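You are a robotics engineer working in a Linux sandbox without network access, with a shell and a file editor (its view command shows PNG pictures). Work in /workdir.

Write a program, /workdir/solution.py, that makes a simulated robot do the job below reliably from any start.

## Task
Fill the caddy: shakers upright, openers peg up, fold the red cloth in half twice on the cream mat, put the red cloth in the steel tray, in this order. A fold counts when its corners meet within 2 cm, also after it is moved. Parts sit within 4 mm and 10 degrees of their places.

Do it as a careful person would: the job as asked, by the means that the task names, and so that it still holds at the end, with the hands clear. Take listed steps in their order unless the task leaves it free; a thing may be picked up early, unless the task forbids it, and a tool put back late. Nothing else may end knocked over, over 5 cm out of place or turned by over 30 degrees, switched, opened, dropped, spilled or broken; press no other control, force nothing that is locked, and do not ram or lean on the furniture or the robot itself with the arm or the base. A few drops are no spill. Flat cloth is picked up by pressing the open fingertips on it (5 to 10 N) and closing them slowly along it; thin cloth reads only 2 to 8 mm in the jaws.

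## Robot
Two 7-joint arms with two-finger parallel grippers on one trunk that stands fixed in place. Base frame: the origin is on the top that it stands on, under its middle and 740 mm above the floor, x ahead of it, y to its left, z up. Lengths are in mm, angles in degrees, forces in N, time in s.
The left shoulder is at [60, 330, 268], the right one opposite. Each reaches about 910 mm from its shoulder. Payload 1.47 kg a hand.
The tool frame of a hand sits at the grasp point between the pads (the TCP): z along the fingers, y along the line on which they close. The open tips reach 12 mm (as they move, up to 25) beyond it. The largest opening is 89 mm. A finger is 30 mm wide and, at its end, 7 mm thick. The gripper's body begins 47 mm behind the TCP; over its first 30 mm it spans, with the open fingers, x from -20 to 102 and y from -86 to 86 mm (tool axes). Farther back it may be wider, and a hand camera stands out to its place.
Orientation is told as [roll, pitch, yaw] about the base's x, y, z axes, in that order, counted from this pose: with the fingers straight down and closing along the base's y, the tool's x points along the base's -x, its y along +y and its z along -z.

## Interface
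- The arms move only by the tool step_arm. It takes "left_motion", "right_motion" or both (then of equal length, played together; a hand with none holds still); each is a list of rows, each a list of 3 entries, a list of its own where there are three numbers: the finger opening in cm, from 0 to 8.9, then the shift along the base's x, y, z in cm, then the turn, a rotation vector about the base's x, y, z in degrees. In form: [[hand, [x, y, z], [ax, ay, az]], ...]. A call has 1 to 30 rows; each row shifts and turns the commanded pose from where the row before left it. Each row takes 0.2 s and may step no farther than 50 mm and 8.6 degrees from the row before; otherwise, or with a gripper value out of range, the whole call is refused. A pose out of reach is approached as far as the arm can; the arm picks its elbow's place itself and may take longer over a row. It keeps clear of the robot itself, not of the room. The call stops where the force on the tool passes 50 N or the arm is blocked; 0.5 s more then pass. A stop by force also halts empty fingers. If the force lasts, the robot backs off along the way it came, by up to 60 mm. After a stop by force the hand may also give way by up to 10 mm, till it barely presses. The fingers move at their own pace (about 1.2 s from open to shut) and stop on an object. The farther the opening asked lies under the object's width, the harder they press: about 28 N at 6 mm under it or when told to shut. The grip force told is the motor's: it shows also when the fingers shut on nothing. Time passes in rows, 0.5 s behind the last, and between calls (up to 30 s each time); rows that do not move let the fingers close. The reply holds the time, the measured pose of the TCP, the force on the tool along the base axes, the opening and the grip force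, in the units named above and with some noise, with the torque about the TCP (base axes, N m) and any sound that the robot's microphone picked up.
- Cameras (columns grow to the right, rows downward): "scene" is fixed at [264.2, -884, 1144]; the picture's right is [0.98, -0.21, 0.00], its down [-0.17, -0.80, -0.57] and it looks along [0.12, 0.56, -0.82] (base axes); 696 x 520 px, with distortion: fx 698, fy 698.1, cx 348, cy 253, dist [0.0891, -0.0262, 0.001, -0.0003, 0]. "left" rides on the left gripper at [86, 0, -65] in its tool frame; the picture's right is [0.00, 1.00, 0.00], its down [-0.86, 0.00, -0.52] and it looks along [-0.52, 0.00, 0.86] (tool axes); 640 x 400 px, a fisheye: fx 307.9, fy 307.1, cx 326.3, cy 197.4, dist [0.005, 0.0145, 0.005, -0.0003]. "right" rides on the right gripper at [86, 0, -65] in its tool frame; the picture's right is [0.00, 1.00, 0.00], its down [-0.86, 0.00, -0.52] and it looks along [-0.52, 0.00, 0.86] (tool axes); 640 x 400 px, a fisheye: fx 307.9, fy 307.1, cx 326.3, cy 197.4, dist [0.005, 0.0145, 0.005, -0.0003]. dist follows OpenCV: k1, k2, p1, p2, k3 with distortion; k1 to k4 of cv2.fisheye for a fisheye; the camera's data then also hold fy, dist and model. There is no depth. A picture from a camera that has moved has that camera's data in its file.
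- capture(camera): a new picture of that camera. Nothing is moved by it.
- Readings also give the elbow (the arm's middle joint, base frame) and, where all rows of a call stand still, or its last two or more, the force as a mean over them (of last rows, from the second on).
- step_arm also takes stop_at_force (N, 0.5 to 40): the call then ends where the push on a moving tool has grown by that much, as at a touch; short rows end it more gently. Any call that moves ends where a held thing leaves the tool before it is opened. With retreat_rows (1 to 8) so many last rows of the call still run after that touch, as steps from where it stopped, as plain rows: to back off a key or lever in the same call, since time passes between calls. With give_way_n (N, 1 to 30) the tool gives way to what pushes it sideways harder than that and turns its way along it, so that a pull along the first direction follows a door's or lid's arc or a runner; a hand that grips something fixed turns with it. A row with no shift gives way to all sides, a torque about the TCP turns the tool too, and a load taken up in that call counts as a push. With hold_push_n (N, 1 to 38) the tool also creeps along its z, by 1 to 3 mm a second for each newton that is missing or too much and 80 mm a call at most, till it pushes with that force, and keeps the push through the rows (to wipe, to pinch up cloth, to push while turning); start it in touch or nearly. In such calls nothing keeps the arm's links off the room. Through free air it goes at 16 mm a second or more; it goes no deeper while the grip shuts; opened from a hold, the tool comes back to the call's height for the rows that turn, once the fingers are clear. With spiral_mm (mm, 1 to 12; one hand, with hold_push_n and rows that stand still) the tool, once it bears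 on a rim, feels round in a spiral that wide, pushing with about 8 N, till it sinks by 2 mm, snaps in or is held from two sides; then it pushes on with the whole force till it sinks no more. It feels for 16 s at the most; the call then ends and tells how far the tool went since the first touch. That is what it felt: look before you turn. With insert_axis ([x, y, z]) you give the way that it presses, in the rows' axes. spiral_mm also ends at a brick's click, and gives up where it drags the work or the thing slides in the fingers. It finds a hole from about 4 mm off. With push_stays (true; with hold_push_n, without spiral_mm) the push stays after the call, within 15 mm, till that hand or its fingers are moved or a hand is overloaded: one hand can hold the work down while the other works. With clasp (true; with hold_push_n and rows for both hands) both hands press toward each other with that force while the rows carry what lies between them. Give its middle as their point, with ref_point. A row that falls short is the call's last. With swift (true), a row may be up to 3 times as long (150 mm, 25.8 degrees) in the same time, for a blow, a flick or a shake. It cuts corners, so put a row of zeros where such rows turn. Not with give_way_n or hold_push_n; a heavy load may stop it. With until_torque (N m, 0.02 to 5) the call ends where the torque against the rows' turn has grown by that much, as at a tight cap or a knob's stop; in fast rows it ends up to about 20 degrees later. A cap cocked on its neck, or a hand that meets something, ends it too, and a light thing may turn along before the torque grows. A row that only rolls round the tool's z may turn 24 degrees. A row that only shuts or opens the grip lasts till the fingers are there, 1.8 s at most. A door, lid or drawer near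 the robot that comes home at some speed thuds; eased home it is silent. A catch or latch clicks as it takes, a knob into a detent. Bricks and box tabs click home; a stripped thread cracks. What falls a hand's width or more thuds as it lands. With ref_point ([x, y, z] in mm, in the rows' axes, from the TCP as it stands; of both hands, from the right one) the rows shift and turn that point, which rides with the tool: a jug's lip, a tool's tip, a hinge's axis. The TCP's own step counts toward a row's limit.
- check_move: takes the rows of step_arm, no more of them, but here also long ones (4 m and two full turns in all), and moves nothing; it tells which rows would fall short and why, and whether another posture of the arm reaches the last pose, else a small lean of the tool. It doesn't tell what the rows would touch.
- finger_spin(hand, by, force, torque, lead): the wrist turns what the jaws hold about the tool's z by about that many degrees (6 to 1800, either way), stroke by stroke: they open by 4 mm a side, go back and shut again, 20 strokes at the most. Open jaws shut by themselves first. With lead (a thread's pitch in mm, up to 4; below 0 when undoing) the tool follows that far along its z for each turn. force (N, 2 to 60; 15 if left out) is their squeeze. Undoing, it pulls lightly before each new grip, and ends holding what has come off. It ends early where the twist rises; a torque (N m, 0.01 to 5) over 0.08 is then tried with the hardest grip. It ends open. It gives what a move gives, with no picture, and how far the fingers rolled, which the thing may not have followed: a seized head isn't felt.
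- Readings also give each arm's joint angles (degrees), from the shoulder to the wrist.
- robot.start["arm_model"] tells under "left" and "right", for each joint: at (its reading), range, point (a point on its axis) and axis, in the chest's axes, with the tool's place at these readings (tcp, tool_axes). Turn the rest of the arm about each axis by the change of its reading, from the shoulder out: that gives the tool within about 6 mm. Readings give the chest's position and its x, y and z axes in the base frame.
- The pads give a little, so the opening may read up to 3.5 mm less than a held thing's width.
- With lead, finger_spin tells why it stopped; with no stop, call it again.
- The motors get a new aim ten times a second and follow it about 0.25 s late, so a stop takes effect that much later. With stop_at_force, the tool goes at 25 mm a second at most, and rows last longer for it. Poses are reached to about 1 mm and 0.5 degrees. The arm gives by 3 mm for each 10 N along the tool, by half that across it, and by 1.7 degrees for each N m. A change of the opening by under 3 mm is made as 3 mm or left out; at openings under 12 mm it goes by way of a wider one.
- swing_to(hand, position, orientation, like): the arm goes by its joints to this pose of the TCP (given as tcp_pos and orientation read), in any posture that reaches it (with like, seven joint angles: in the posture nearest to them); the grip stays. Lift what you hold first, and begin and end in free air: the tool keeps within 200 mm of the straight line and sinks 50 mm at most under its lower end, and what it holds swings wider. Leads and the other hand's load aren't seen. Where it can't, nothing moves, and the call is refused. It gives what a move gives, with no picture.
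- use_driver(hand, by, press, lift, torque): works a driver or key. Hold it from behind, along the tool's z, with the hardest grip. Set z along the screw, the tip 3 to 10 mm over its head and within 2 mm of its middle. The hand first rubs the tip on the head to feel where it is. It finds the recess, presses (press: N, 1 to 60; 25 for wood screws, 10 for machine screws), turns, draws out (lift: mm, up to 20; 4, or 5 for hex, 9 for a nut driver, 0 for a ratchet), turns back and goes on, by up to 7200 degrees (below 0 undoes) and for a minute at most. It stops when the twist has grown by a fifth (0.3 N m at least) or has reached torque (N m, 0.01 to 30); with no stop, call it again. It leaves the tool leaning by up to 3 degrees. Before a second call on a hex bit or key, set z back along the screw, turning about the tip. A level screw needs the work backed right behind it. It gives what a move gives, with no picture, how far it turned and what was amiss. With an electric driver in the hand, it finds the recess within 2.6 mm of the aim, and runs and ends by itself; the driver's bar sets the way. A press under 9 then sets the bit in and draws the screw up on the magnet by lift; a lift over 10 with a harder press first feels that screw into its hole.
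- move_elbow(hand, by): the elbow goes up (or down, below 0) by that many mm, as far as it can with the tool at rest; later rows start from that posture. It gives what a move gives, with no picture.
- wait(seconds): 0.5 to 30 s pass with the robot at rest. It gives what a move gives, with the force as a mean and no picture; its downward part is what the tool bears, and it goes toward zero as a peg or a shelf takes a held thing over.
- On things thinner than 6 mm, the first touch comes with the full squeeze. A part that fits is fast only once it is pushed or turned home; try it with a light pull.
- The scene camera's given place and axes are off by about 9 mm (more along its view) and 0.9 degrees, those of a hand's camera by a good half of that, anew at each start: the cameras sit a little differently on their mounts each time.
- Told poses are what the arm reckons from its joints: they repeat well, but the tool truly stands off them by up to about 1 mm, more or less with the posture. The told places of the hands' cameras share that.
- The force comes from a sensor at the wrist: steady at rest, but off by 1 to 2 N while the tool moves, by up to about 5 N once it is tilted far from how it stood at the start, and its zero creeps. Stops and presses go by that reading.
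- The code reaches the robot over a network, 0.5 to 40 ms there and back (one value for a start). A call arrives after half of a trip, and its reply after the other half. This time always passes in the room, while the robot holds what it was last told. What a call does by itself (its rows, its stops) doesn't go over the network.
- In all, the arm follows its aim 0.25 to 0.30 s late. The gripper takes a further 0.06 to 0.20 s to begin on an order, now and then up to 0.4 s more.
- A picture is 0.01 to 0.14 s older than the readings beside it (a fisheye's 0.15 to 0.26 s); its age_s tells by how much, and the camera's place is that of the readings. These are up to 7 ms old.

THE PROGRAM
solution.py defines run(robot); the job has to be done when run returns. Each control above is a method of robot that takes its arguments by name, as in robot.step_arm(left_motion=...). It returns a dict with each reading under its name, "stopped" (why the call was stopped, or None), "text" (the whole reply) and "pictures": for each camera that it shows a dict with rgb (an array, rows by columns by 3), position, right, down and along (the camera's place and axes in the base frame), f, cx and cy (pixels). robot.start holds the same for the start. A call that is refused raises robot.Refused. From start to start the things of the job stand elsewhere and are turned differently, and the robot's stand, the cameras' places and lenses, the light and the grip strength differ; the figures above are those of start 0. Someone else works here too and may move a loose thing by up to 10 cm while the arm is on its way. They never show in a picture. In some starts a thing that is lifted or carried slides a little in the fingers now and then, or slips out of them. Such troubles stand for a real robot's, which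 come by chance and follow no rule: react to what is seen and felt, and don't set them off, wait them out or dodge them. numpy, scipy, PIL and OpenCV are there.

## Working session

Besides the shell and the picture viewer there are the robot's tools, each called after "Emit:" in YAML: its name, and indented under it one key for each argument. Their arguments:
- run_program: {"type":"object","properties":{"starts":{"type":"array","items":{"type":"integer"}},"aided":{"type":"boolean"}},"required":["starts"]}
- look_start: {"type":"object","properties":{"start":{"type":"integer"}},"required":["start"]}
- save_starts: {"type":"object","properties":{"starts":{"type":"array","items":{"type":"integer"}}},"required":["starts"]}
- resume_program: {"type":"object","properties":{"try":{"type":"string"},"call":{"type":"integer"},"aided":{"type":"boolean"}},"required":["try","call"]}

Start 0 reads:
time: 0.0
left_tcp_pos: [460.5, 47.8, 224.9]
left_orientation: [0.0, 0.0, 0.0]
left_wrist_force: [0.0, 0.0, 0.0]
left_moment: [0.0, 0.0, 0.0]
left_width: 88.7
left_finger_force: 0.1
left_joint angles: [27.2, 4.1, 8.2, 112.7, -0.6, 63.2, -144.4]
left_elbow: [121.0, 290.0, 557.0]
right_tcp_pos: [419.8, -438.5, 350.5]
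right_orientation: [0.0, 0.0, 0.0]
right_wrist_force: [0.0, 0.0, 0.0]
right_moment: [0.0, 0.0, 0.0]
right_width: 88.7
right_finger_force: 0.0
right_joint angles: [-61.2, -25.3, 34.7, 116.2, 14.1, 85.1, 149.6]
right_elbow: [45.1, -239.9, 551.2]
chest position: [-0.1, 0.2, 267.9]
chest axes: [[1.0, 0.0, 0.0], [0.0, 1.0, 0.0], [0.0, 0.0, 1.0]]
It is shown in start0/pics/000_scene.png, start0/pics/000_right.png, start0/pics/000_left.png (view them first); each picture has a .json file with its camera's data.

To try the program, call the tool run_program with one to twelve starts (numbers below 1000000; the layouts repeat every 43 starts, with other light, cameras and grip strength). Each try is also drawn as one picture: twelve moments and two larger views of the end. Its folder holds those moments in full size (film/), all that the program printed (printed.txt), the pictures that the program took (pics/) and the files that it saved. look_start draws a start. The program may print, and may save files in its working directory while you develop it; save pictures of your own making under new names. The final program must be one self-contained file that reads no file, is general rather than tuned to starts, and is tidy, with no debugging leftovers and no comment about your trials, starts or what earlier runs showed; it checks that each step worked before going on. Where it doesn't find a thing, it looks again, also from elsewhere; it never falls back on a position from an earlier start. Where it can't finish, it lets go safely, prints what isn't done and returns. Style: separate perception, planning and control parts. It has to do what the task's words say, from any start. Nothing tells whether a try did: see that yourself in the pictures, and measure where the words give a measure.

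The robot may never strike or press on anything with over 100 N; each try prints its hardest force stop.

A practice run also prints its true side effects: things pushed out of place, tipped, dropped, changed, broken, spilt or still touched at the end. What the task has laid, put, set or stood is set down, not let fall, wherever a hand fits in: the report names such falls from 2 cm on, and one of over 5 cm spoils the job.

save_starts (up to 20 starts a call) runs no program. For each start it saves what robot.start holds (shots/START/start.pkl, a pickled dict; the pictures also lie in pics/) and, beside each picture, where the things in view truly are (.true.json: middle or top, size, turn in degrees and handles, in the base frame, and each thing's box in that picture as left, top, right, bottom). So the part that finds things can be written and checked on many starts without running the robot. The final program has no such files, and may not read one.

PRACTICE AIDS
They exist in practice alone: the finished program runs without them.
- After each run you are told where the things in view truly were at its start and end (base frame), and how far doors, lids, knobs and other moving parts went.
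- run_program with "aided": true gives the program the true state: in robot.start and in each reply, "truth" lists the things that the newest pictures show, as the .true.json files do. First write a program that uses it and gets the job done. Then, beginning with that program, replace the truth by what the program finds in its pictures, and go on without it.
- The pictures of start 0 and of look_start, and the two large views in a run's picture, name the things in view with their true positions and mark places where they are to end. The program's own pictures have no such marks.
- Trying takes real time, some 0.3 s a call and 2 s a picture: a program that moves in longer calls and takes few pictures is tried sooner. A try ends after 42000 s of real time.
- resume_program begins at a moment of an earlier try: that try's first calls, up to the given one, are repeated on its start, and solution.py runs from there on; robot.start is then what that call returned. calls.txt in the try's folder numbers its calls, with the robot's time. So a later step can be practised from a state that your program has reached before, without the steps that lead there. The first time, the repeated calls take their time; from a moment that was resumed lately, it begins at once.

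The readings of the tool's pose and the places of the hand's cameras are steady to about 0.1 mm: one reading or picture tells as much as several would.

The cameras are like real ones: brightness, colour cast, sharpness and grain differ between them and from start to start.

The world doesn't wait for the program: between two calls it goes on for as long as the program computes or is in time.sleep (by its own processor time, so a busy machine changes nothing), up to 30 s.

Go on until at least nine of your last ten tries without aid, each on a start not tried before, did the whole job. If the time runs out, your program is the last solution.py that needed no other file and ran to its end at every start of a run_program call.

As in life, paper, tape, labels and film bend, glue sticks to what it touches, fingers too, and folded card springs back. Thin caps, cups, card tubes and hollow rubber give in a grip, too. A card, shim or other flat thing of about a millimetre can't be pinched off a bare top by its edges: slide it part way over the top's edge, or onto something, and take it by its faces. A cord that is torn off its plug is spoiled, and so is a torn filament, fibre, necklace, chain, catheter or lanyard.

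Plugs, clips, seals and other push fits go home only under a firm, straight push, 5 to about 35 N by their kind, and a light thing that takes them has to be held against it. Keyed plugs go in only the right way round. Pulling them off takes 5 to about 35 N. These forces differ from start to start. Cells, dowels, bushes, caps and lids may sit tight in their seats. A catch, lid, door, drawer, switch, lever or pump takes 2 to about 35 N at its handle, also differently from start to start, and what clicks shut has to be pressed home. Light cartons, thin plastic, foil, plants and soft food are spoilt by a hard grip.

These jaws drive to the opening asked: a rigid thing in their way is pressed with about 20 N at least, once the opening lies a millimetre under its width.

```bash
cd /workdir; ls -laR . | head -50; cat start0/pics/*.json; nproc; free -g; python3 -c "import cv2, scipy, numpy, sys; print(cv2.__version__, scipy.__version__, numpy.__version__, sys.version)"
```

```text
.:
total 16
drwxr-xr-x  4 agent agent 4096 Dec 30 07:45 .
drwxr-xr-x 22 root  root  4096 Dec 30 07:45 ..
drwxr-xr-x  2 agent agent 4096 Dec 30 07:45 pics
drwxr-xr-x  3 agent agent 4096 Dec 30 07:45 start0

./pics:
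total 8
drwxr-xr-x 2 agent agent 4096 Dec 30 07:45 .
drwxr-xr-x 4 agent agent 4096 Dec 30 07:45 ..

./start0:
total 12
drwxr-xr-x 3 agent agent 4096 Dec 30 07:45 .
drwxr-xr-x 4 agent agent 4096 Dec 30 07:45 ..
drwxr-xr-x 2 agent agent 4096 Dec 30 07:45 pics

./start0/pics:
total 1104
drwxr-xr-x 2 agent agent   4096 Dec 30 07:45 .
drwxr-xr-x 3 agent agent   4096 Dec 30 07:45 ..
-rw-r--r-- 1 agent agent    266 Jan  1  1970 000_left.json
-rw-r--r-- 1 agent agent 289782 Jan  1  1970 000_left.png
-rw-r--r-- 1 agent agent    268 Jan  1  1970 000_right.json
-rw-r--r-- 1 agent agent 312273 Jan  1  1970 000_right.png
-rw-r--r-- 1 agent agent    273 Jan  1  1970 000_scene.json
-rw-r--r-- 1 agent agent 502936 Jan  1  1970 000_scene.png
{"position": [373.9, 48.0, 290.0], "right": [-0.0003, 1.0, 0.0007], "down": [0.8562, -0.0002, 0.5166], "along": [0.5166, 0.0008, -0.8562], "f": 307.9, "cx": 326.3, "cy": 197.4, "fy": 307.1, "dist": [0.005, 0.0145, 0.005, -0.0003], "model": "fisheye", "age_s": 0.233}{"position": [333.8, -439.3, 415.5], "right": [-0.0005, 1.0, 0.0011], "down": [0.8564, -0.0002, 0.5162], "along": [0.5162, 0.0012, -0.8564], "f": 307.9, "cx": 326.3, "cy": 197.4, "fy": 307.1, "dist": [0.005, 0.0145, 0.005, -0.0003], "model": "fisheye", "age_s": 0.167}{"position": [264.2, -884.0, 1144.0], "right": [0.9784, -0.2069, 0.0], "down": [-0.17, -0.8035, -0.5705], "along": [0.1181, 0.5581, -0.8213], "f": 698.0, "cx": 348.0, "cy": 253.0, "fy": 698.1, "dist": [0.0891, -0.0262, 0.001, -0.0003, 0], "model": "radial", "age_s": 0.073}2
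               total        used        free      shared  buff/cache   available
Mem:               3           0           3           0           0           3
Swap:              0           0           0
4.12.0 1.16.1 2.3.5 3.13.15 (main, Aug  5 2026, 12:25:43) [GCC 15.3.0]
```

View /workdir/start0/pics/000_scene.png

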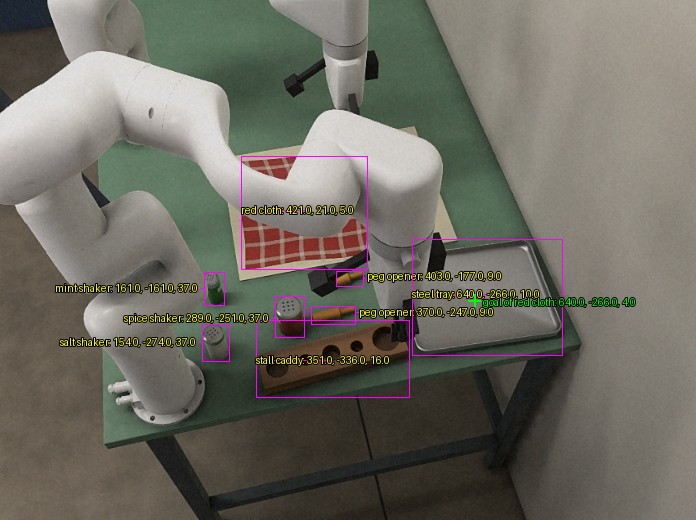

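View /workdir/start0/pics/000_right.png

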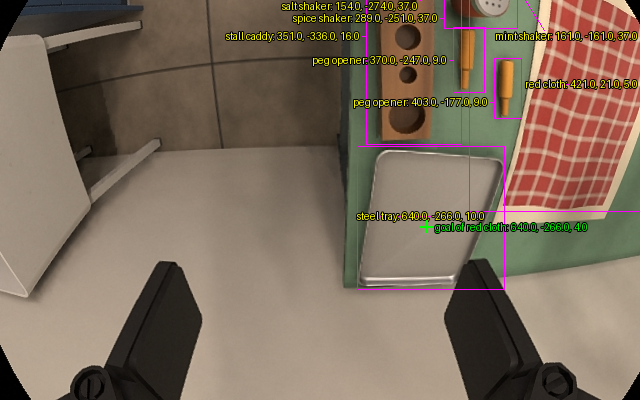

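View /workdir/start0/pics/000_left.png

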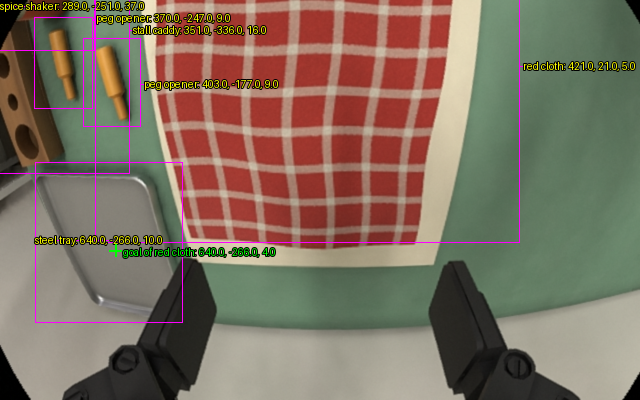

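Emit:
save_starts:
  starts: [0,1,2,3,4,5,6,7,8,9,10,11,12,13,14,15,16,17,18,19]

```text
shots/0: start.pkl, pics/000_scene.true.json, pics/000_right.true.json, pics/000_left.true.json
shots/1: start.pkl, pics/000_scene.true.json, pics/000_right.true.json, pics/000_left.true.json
shots/2: start.pkl, pics/000_scene.true.json, pics/000_right.true.json, pics/000_left.true.json
shots/3: start.pkl, pics/000_scene.true.json, pics/000_right.true.json, pics/000_left.true.json
shots/4: start.pkl, pics/000_scene.true.json, pics/000_right.true.json, pics/000_left.true.json
shots/5: start.pkl, pics/000_scene.true.json, pics/000_right.true.json, pics/000_left.true.json
shots/6: start.pkl, pics/000_scene.true.json, pics/000_right.true.json, pics/000_left.true.json
shots/7: start.pkl, pics/000_scene.true.json, pics/000_right.true.json, pics/000_left.true.json
shots/8: start.pkl, pics/000_scene.true.json, pics/000_right.true.json, pics/000_left.true.json
shots/9: start.pkl, pics/000_scene.true.json, pics/000_right.true.json, pics/000_left.true.json
shots/10: start.pkl, pics/000_scene.true.json, pics/000_right.true.json, pics/000_left.true.json
shots/11: start.pkl, pics/000_scene.true.json, pics/000_right.true.json, pics/000_left.true.json
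shots/12: start.pkl, pics/000_scene.true.json, pics/000_right.true.json, pics/000_left.true.json
shots/13: start.pkl, pics/000_scene.true.json, pics/000_right.true.json, pics/000_left.true.json
shots/14: start.pkl, pics/000_scene.true.json, pics/000_right.true.json, pics/000_left.true.json
shots/15: start.pkl, pics/000_scene.true.json, pics/000_right.true.json, pics/000_left.true.json
shots/16: start.pkl, pics/000_scene.true.json, pics/000_right.true.json, pics/000_left.true.json
shots/17: start.pkl, pics/000_scene.true.json, pics/000_right.true.json, pics/000_left.true.json
shots/18: start.pkl, pics/000_scene.true.json, pics/000_right.true.json, pics/000_left.true.json
shots/19: start.pkl, pics/000_scene.true.json, pics/000_right.true.json, pics/000_left.true.json
```

Emit:
look_start:
  start: 1

```text
time: 0.0
left_tcp_pos: [462.8, 8.0, 326.5]
left_orientation: [0.0, 0.0, 0.0]
left_wrist_force: [0.0, 0.0, 0.0]
left_moment: [0.0, 0.0, 0.0]
left_width: 88.8
left_finger_force: 0.0
left_joint angles: [24.5, 7.5, 15.3, 92.0, -2.0, 80.8, -139.9]
left_elbow: [134.9, 281.1, 552.0]
right_tcp_pos: [368.1, -356.7, 334.9]
right_orientation: [-0.2, 0.1, 0.1]
right_wrist_force: [0.0, 0.0, 0.0]
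right_moment: [0.0, 0.0, 0.0]
right_width: 88.8
right_finger_force: 0.0
right_joint angles: [-55.2, -42.8, 33.7, 128.1, 21.9, 89.4, 150.6]
right_elbow: [-10.9, -176.1, 512.9]
chest position: [-0.2, -0.2, 268.1]
chest axes: [[1.0, 0.0, 0.0], [0.0, 1.0, 0.0], [0.0, 0.0, 1.0]]
pictures: runs/002_start1/pics/000_scene.png, runs/002_start1/pics/000_right.png, runs/002_start1/pics/000_left.png
```

```bash
cd /workdir; ls shots/0 shots/0/pics; for c in scene right left; do python3 -m json.tool --compact shots/0/pics/000_$c.true.json; echo; done; python3 -c "
import pickle
d=pickle.load(open('shots/0/start.pkl','rb'))
for k,v in d.items():
    if k=='pictures':
        for c,p in v.items(): print(c,{a:(b if a!='rgb' else b.shape) for a,b in p.items()})
    else: print(k,repr(v))
"
```

```text
shots/0:
pics
start.pkl

shots/0/pics:
000_left.json
000_left.png
000_left.true.json
000_right.json
000_right.png
000_right.true.json
000_scene.json
000_scene.png
000_scene.true.json
{"time_s":0.0,"things":[{"name":"stall caddy","centre":[351.0,-336.0,16.0],"size":[260.0,66.0,32.0],"yaw":4.0,"tilt":0,"foot_top_z":[0.0,32.0],"box":[256,320,409,397]},{"name":"salt shaker","centre":[154.0,-274.0,37.0],"size":[36.0,36.0,74.0],"yaw":-149.0,"tilt":0,"foot_top_z":[0.0,74.0],"box":[202,324,229,361]},{"name":"peg opener","centre":[370.0,-247.0,9.0],"size":[20.0,20.0,82.0],"yaw":-87.0,"tilt":90,"foot_top_z":[-4.0,22.0],"box":[311,306,355,324]},{"name":"mint shaker","centre":[161.0,-161.0,37.0],"size":[29.0,29.0,74.0],"yaw":70.0,"tilt":0,"foot_top_z":[0.0,74.0],"box":[204,272,224,305]},{"name":"peg opener","centre":[403.0,-177.0,9.0],"size":[20.0,20.0,82.0],"yaw":-82.0,"tilt":90,"foot_top_z":[-4.0,22.0],"box":[336,271,363,286]},{"name":"spice shaker","centre":[289.0,-251.0,37.0],"size":[46.0,46.0,74.0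],"yaw":-92.0,"tilt":0,"foot_top_z":[0.0,74.0],"box":[275,296,304,337]},{"name":"red cloth","centre":[421.0,21.0,5.0],"corners":[[605.0,-123.0,5.0],[611.0,159.0,5.0],[228.0,172.0,5.0],[223.0,-110.0,6.0]],"top_z":7.0,"own_corners":[[228.0,172.0,5.0],[223.0,-110.0,6.0],[605.0,-123.0,5.0],[611.0,159.0,5.0]],"lies_open":1.0,"box":[241,156,367,269]},{"name":"cream mat","top":[429.0,30.0,4.0],"size":[320.0,434.0],"yaw":-90.0},{"name":"tray","top":[640.0,-266.0,4.0],"size":[264.0,204.0],"yaw":-3.0},{"name":"steel tray","centre":[640.0,-266.0,10.0],"size":[270.0,210.0,20.0],"yaw":-3.0,"tilt":0,"foot_top_z":[0.0,20.0],"box":[412,239,562,355]}]}

{"time_s":0.0,"things":[{"name":"stall caddy","centre":[351.0,-336.0,16.0],"size":[260.0,66.0,32.0],"yaw":4.0,"tilt":0,"foot_top_z":[0.0,32.0],"box":[366,-70,461,144]},{"name":"salt shaker","centre":[154.0,-274.0,37.0],"size":[36.0,36.0,74.0],"yaw":-149.0,"tilt":0,"foot_top_z":[0.0,74.0],"box":[424,-144,511,-72]},{"name":"peg opener","centre":[370.0,-247.0,9.0],"size":[20.0,20.0,82.0],"yaw":-87.0,"tilt":90,"foot_top_z":[-4.0,22.0],"box":[453,27,484,92]},{"name":"mint shaker","centre":[161.0,-161.0,37.0],"size":[29.0,29.0,74.0],"yaw":70.0,"tilt":0,"foot_top_z":[0.0,74.0],"box":[499,-118,590,-41]},{"name":"peg opener","centre":[403.0,-177.0,9.0],"size":[20.0,20.0,82.0],"yaw":-82.0,"tilt":90,"foot_top_z":[-4.0,22.0],"box":[494,58,521,118]},{"name":"spice shaker","centre":[289.0,-251.0,37.0],"size":[46.0,46.0,74.0],"yaw":-92.0,"tilt":0,"foot_top_z":[0.0,74.0],"box":[444,-32,517,28]},{"name":"red cloth","centre":[421.0,21.0,5.0],"corners":[[605.0,-123.0,5.0],[611.0,159.0,5.0],[228.0,172.0,5.0],[223.0,-110.0,6.0]],"top_z":7.0,"own_corners":[[228.0,172.0,5.0],[223.0,-110.0,6.0],[605.0,-123.0,5.0],[611.0,159.0,5.0]],"lies_open":1.0,"box":[469,-48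,687,211]},{"name":"cream mat","top":[429.0,30.0,4.0],"size":[320.0,434.0],"yaw":-90.0},{"name":"tray","top":[640.0,-266.0,4.0],"size":[264.0,204.0],"yaw":-3.0},{"name":"steel tray","centre":[640.0,-266.0,10.0],"size":[270.0,210.0,20.0],"yaw":-3.0,"tilt":0,"foot_top_z":[0.0,20.0],"box":[357,146,504,289]}]}

{"time_s":0.0,"things":[{"name":"stall caddy","centre":[351.0,-336.0,16.0],"size":[260.0,66.0,32.0],"yaw":4.0,"tilt":0,"foot_top_z":[0.0,32.0],"box":[-37,-96,129,173]},{"name":"salt shaker","centre":[154.0,-274.0,37.0],"size":[36.0,36.0,74.0],"yaw":-149.0,"tilt":0,"foot_top_z":[0.0,74.0]},{"name":"peg opener","centre":[370.0,-247.0,9.0],"size":[20.0,20.0,82.0],"yaw":-87.0,"tilt":90,"foot_top_z":[-4.0,22.0],"box":[34,17,92,108]},{"name":"mint shaker","centre":[161.0,-161.0,37.0],"size":[29.0,29.0,74.0],"yaw":70.0,"tilt":0,"foot_top_z":[0.0,74.0]},{"name":"peg opener","centre":[403.0,-177.0,9.0],"size":[20.0,20.0,82.0],"yaw":-82.0,"tilt":90,"foot_top_z":[-4.0,22.0],"box":[83,38,140,126]},{"name":"spice shaker","centre":[289.0,-251.0,37.0],"size":[46.0,46.0,74.0],"yaw":-92.0,"tilt":0,"foot_top_z":[0.0,74.0],"box":[-19,-68,94,50]},{"name":"red cloth","centre":[421.0,21.0,5.0],"corners":[[605.0,-123.0,5.0],[611.0,159.0,5.0],[228.0,172.0,5.0],[223.0,-110.0,6.0]],"top_z":7.0,"own_corners":[[228.0,172.0,5.0],[223.0,-110.0,6.0],[605.0,-123.0,5.0],[611.0,159.0,5.0]],"lies_open":1.0,"box":[95,-109,519,242]},{"name":"cream mat","top":[429.0,30.0,4.0],"size":[320.0,434.0],"yaw":-90.0},{"name":"tray","top":[640.0,-266.0,4.0],"size":[264.0,204.0],"yaw":-3.0},{"name":"steel tray","centre":[640.0,-266.0,10.0],"size":[270.0,210.0,20.0],"yaw":-3.0,"tilt":0,"foot_top_z":[0.0,20.0],"box":[35,162,182,322]}]}

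stopped None
text 'time: 0.0\nleft_tcp_pos: [460.5, 47.8, 224.9]\nleft_orientation: [0.0, 0.0, 0.0]\nleft_wrist_force: [0.0, 0.0, 0.0]\nleft_moment: [0.0, 0.0, 0.0]\nleft_width: 88.7\nleft_finger_force: 0.1\nleft_joint angles: [27.2, 4.1, 8.2, 112.7, -0.6, 63.2, -144.4]\nleft_elbow: [121.0, 290.0, 557.0]\nright_tcp_pos: [419.8, -438.5, 350.5]\nright_orientation: [0.0, 0.0, 0.0]\nright_wrist_force: [0.0, 0.0, 0.0]\nright_moment: [0.0, 0.0, 0.0]\nright_width: 88.7\nright_finger_force: 0.0\nright_joint angles: [-61.2, -25.3, 34.7, 116.2, 14.1, 85.1, 149.6]\nright_elbow: [45.1, -239.9, 551.2]\nchest position: [-0.1, 0.2, 267.9]\nchest axes: [[1.0, 0.0, 0.0], [0.0, 1.0, 0.0], [0.0, 0.0, 1.0]]'
time 0.0
left_tcp_pos [460.5, 47.8, 224.9]
left_orientation [0.0, 0.0, 0.0]
left_wrist_force [0.0, 0.0, 0.0]
left_moment [0.0, 0.0, 0.0]
left_width 88.7
left_finger_force 0.1
left_joint angles [27.2, 4.1, 8.2, 112.7, -0.6, 63.2, -144.4]
left_elbow [121.0, 290.0, 557.0]
right_tcp_pos [419.8, -438.5, 350.5]
right_orientation [0.0, 0.0, 0.0]
right_wrist_force [0.0, 0.0, 0.0]
right_moment [0.0, 0.0, 0.0]
right_width 88.7
right_finger_force 0.0
right_joint angles [-61.2, -25.3, 34.7, 116.2, 14.1, 85.1, 149.6]
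right_elbow [45.1, -239.9, 551.2]
chest position [-0.1, 0.2, 267.9]
chest axes [[1.0, 0.0, 0.0], [0.0, 1.0, 0.0], [0.0, 0.0, 1.0]]
scene {'position': array([ 264.2, -884. , 1144. ]), 'right': array([ 0.9784, -0.2069,  0.    ]), 'down': array([-0.17  , -0.8035, -0.5705]), 'along': array([ 0.1181,  0.5581, -0.8213]), 'f': 698.0, 'cx': 348.0, 'cy': 253.0, 'fy': 698.1, 'dist': array([ 0.0891, -0.0262,  0.001 , -0.0003,  0.    ]), 'model': 'radial', 'age_s': 0.073, 'rgb': (520, 696, 3)}
right {'position': array([ 333.8, -439.3,  415.5]), 'right': array([-5.0e-04,  1.0e+00,  1.1e-03]), 'down': array([ 8.564e-01, -2.000e-04,  5.162e-01]), 'along': array([ 0.5162,  0.0012, -0.8564]), 'f': 307.9, 'cx': 326.3, 'cy': 197.4, 'fy': 307.1, 'dist': array([ 0.005 ,  0.0145,  0.005 , -0.0003]), 'model': 'fisheye', 'age_s': 0.167, 'rgb': (400, 640, 3)}
left {'position': array([373.9,  48. , 290. ]), 'right': array([-3.e-04,  1.e+00,  7.e-04]), 'down': array([ 8.562e-01, -2.000e-04,  5.166e-01]), 'along': array([ 5.166e-01,  8.000e-04, -8.562e-01]), 'f': 307.9, 'cx': 326.3, 'cy': 197.4, 'fy': 307.1, 'dist': array([ 0.005 ,  0.0145,  0.005 , -0.0003]), 'model': 'fisheye', 'age_s': 0.233, 'rgb': (400, 640, 3)}
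arm_model {'left': {'at': [27.23, 4.11, 8.17, 112.68, -0.64, 63.22, -144.36], 'range': [[-175.0, 175.0], [-116.0, 118.0], [-175.0, 175.0], [-3.0, 181.0], [-175.0, 175.0], [-95.0, 178.0], [-175.0, 175.0]], 'point': [[60.0, 330.0, 0.0], [60.0, 330.0, 0.0], [78.7, 320.4, 292.3], [121.4, 290.0, 288.6], [398.7, 92.1, 203.6], [398.7, 92.1, 203.6], [460.5, 47.7, 106.7]], 'axis': [[0.0, 0.0, -1.0], [0.4575, 0.8892, 0.0], [-0.0637, 0.0328, -0.9974], [0.5789, 0.8153, -0.0102], [-0.7255, 0.5207, 0.45], [0.583, 0.8125, -0.0003], [-0.0004, 0.0007, 1.0]], 'slides': [False, False, False, False, False, False, False], 'tcp': [460.5, 47.6, -43.1], 'tool_axes': [[-1.0, 0.0003, -0.0004], [0.0003, 1.0, -0.0007], [0.0004, -0.0007, -1.0]]}, 'right': {'at': [-61.23, -25.26, 34.67, 116.23, 14.09, 85.13, 149.59], 'range': [[-175.0, 175.0], [-116.0, 118.0], [-175.0, 175.0], [-3.0, 181.0], [-175.0, 175.0], [-95.0, 178.0], [-175.0, 175.0]], 'point': [[60.0, -330.0, 0.0], [60.0, -330.0, 0.0], [-0.2, -220.4, 265.0], [44.8, -240.2, 283.4], [354.1, -400.0, 329.3], [354.1, -400.0, 329.3], [419.7, -438.5, 232.3]], 'axis': [[0.0, 0.0, 1.0], [0.8766, 0.4813, 0.0], [-0.2054, 0.3741, 0.9043], [0.4733, 0.8468, -0.2428], [0.8592, -0.5046, -0.0848], [0.5064, 0.8623, -0.0002], [0.0, -0.0003, -1.0]], 'slides': [False, False, False, False, False, False, False], 'tcp': [419.7, -438.6, 82.5], 'tool_axes': [[-1.0, 0.0003, 0.0], [0.0003, 1.0, -0.0003], [0.0, -0.0003, -1.0]]}}
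```

Emit:
save_starts:
  starts: [20,21,22,23,24,25,26,27,28,29,30,31,32,33,34,35,36,37,38,39]

```text
shots/20: start.pkl, pics/000_scene.true.json, pics/000_right.true.json, pics/000_left.true.json
shots/21: start.pkl, pics/000_scene.true.json, pics/000_right.true.json, pics/000_left.true.json
shots/22: start.pkl, pics/000_scene.true.json, pics/000_right.true.json, pics/000_left.true.json
shots/23: start.pkl, pics/000_scene.true.json, pics/000_right.true.json, pics/000_left.true.json
shots/24: start.pkl, pics/000_scene.true.json, pics/000_right.true.json, pics/000_left.true.json
shots/25: start.pkl, pics/000_scene.true.json, pics/000_right.true.json, pics/000_left.true.json
shots/26: start.pkl, pics/000_scene.true.json, pics/000_right.true.json, pics/000_left.true.json
shots/27: start.pkl, pics/000_scene.true.json, pics/000_right.true.json, pics/000_left.true.json
shots/28: start.pkl, pics/000_scene.true.json, pics/000_right.true.json, pics/000_left.true.json
shots/29: start.pkl, pics/000_scene.true.json, pics/000_right.true.json, pics/000_left.true.json
shots/30: start.pkl, pics/000_scene.true.json, pics/000_right.true.json, pics/000_left.true.json
shots/31: start.pkl, pics/000_scene.true.json, pics/000_right.true.json, pics/000_left.true.json
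shots/32: start.pkl, pics/000_scene.true.json, pics/000_right.true.json, pics/000_left.true.json
shots/33: start.pkl, pics/000_scene.true.json, pics/000_right.true.json, pics/000_left.true.json
shots/34: start.pkl, pics/000_scene.true.json, pics/000_right.true.json, pics/000_left.true.json
shots/35: start.pkl, pics/000_scene.true.json, pics/000_right.true.json, pics/000_left.true.json
shots/36: start.pkl, pics/000_scene.true.json, pics/000_right.true.json, pics/000_left.true.json
shots/37: start.pkl, pics/000_scene.true.json, pics/000_right.true.json, pics/000_left.true.json
shots/38: start.pkl, pics/000_scene.true.json, pics/000_right.true.json, pics/000_left.true.json
shots/39: start.pkl, pics/000_scene.true.json, pics/000_right.true.json, pics/000_left.true.json
```

View /workdir/runs/002_start1/pics/000_scene.png

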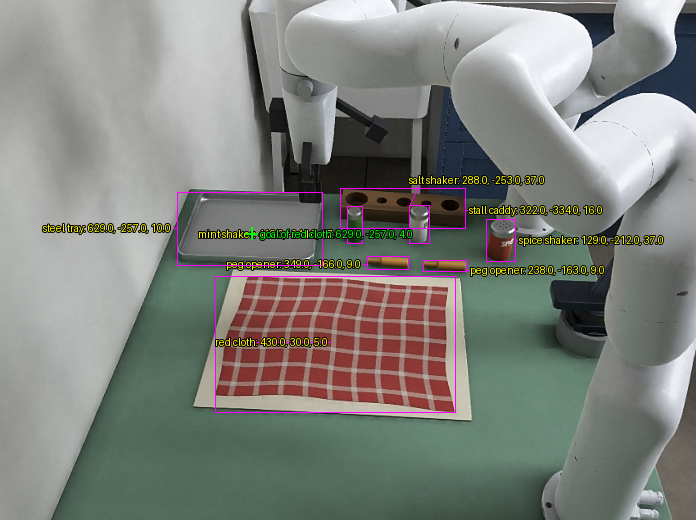

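Emit:
save_starts:
  starts: [40,41,42,43,44,45,46,47,48,49,50,51,52,53,54,55,56,57,58,59]

```text
shots/40: start.pkl, pics/000_scene.true.json, pics/000_right.true.json, pics/000_left.true.json
shots/41: start.pkl, pics/000_scene.true.json, pics/000_right.true.json, pics/000_left.true.json
shots/42: start.pkl, pics/000_scene.true.json, pics/000_right.true.json, pics/000_left.true.json
shots/43: start.pkl, pics/000_scene.true.json, pics/000_right.true.json, pics/000_left.true.json
shots/44: start.pkl, pics/000_scene.true.json, pics/000_right.true.json, pics/000_left.true.json
shots/45: start.pkl, pics/000_scene.true.json, pics/000_right.true.json, pics/000_left.true.json
shots/46: start.pkl, pics/000_scene.true.json, pics/000_right.true.json, pics/000_left.true.json
shots/47: start.pkl, pics/000_scene.true.json, pics/000_right.true.json, pics/000_left.true.json
shots/48: start.pkl, pics/000_scene.true.json, pics/000_right.true.json, pics/000_left.true.json
shots/49: start.pkl, pics/000_scene.true.json, pics/000_right.true.json, pics/000_left.true.json
shots/50: start.pkl, pics/000_scene.true.json, pics/000_right.true.json, pics/000_left.true.json
shots/51: start.pkl, pics/000_scene.true.json, pics/000_right.true.json, pics/000_left.true.json
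shots/52: start.pkl, pics/000_scene.true.json, pics/000_right.true.json, pics/000_left.true.json
shots/53: start.pkl, pics/000_scene.true.json, pics/000_right.true.json, pics/000_left.true.json
shots/54: start.pkl, pics/000_scene.true.json, pics/000_right.true.json, pics/000_left.true.json
shots/55: start.pkl, pics/000_scene.true.json, pics/000_right.true.json, pics/000_left.true.json
shots/56: start.pkl, pics/000_scene.true.json, pics/000_right.true.json, pics/000_left.true.json
shots/57: start.pkl, pics/000_scene.true.json, pics/000_right.true.json, pics/000_left.true.json
shots/58: start.pkl, pics/000_scene.true.json, pics/000_right.true.json, pics/000_left.true.json
shots/59: start.pkl, pics/000_scene.true.json, pics/000_right.true.json, pics/000_left.true.json
```

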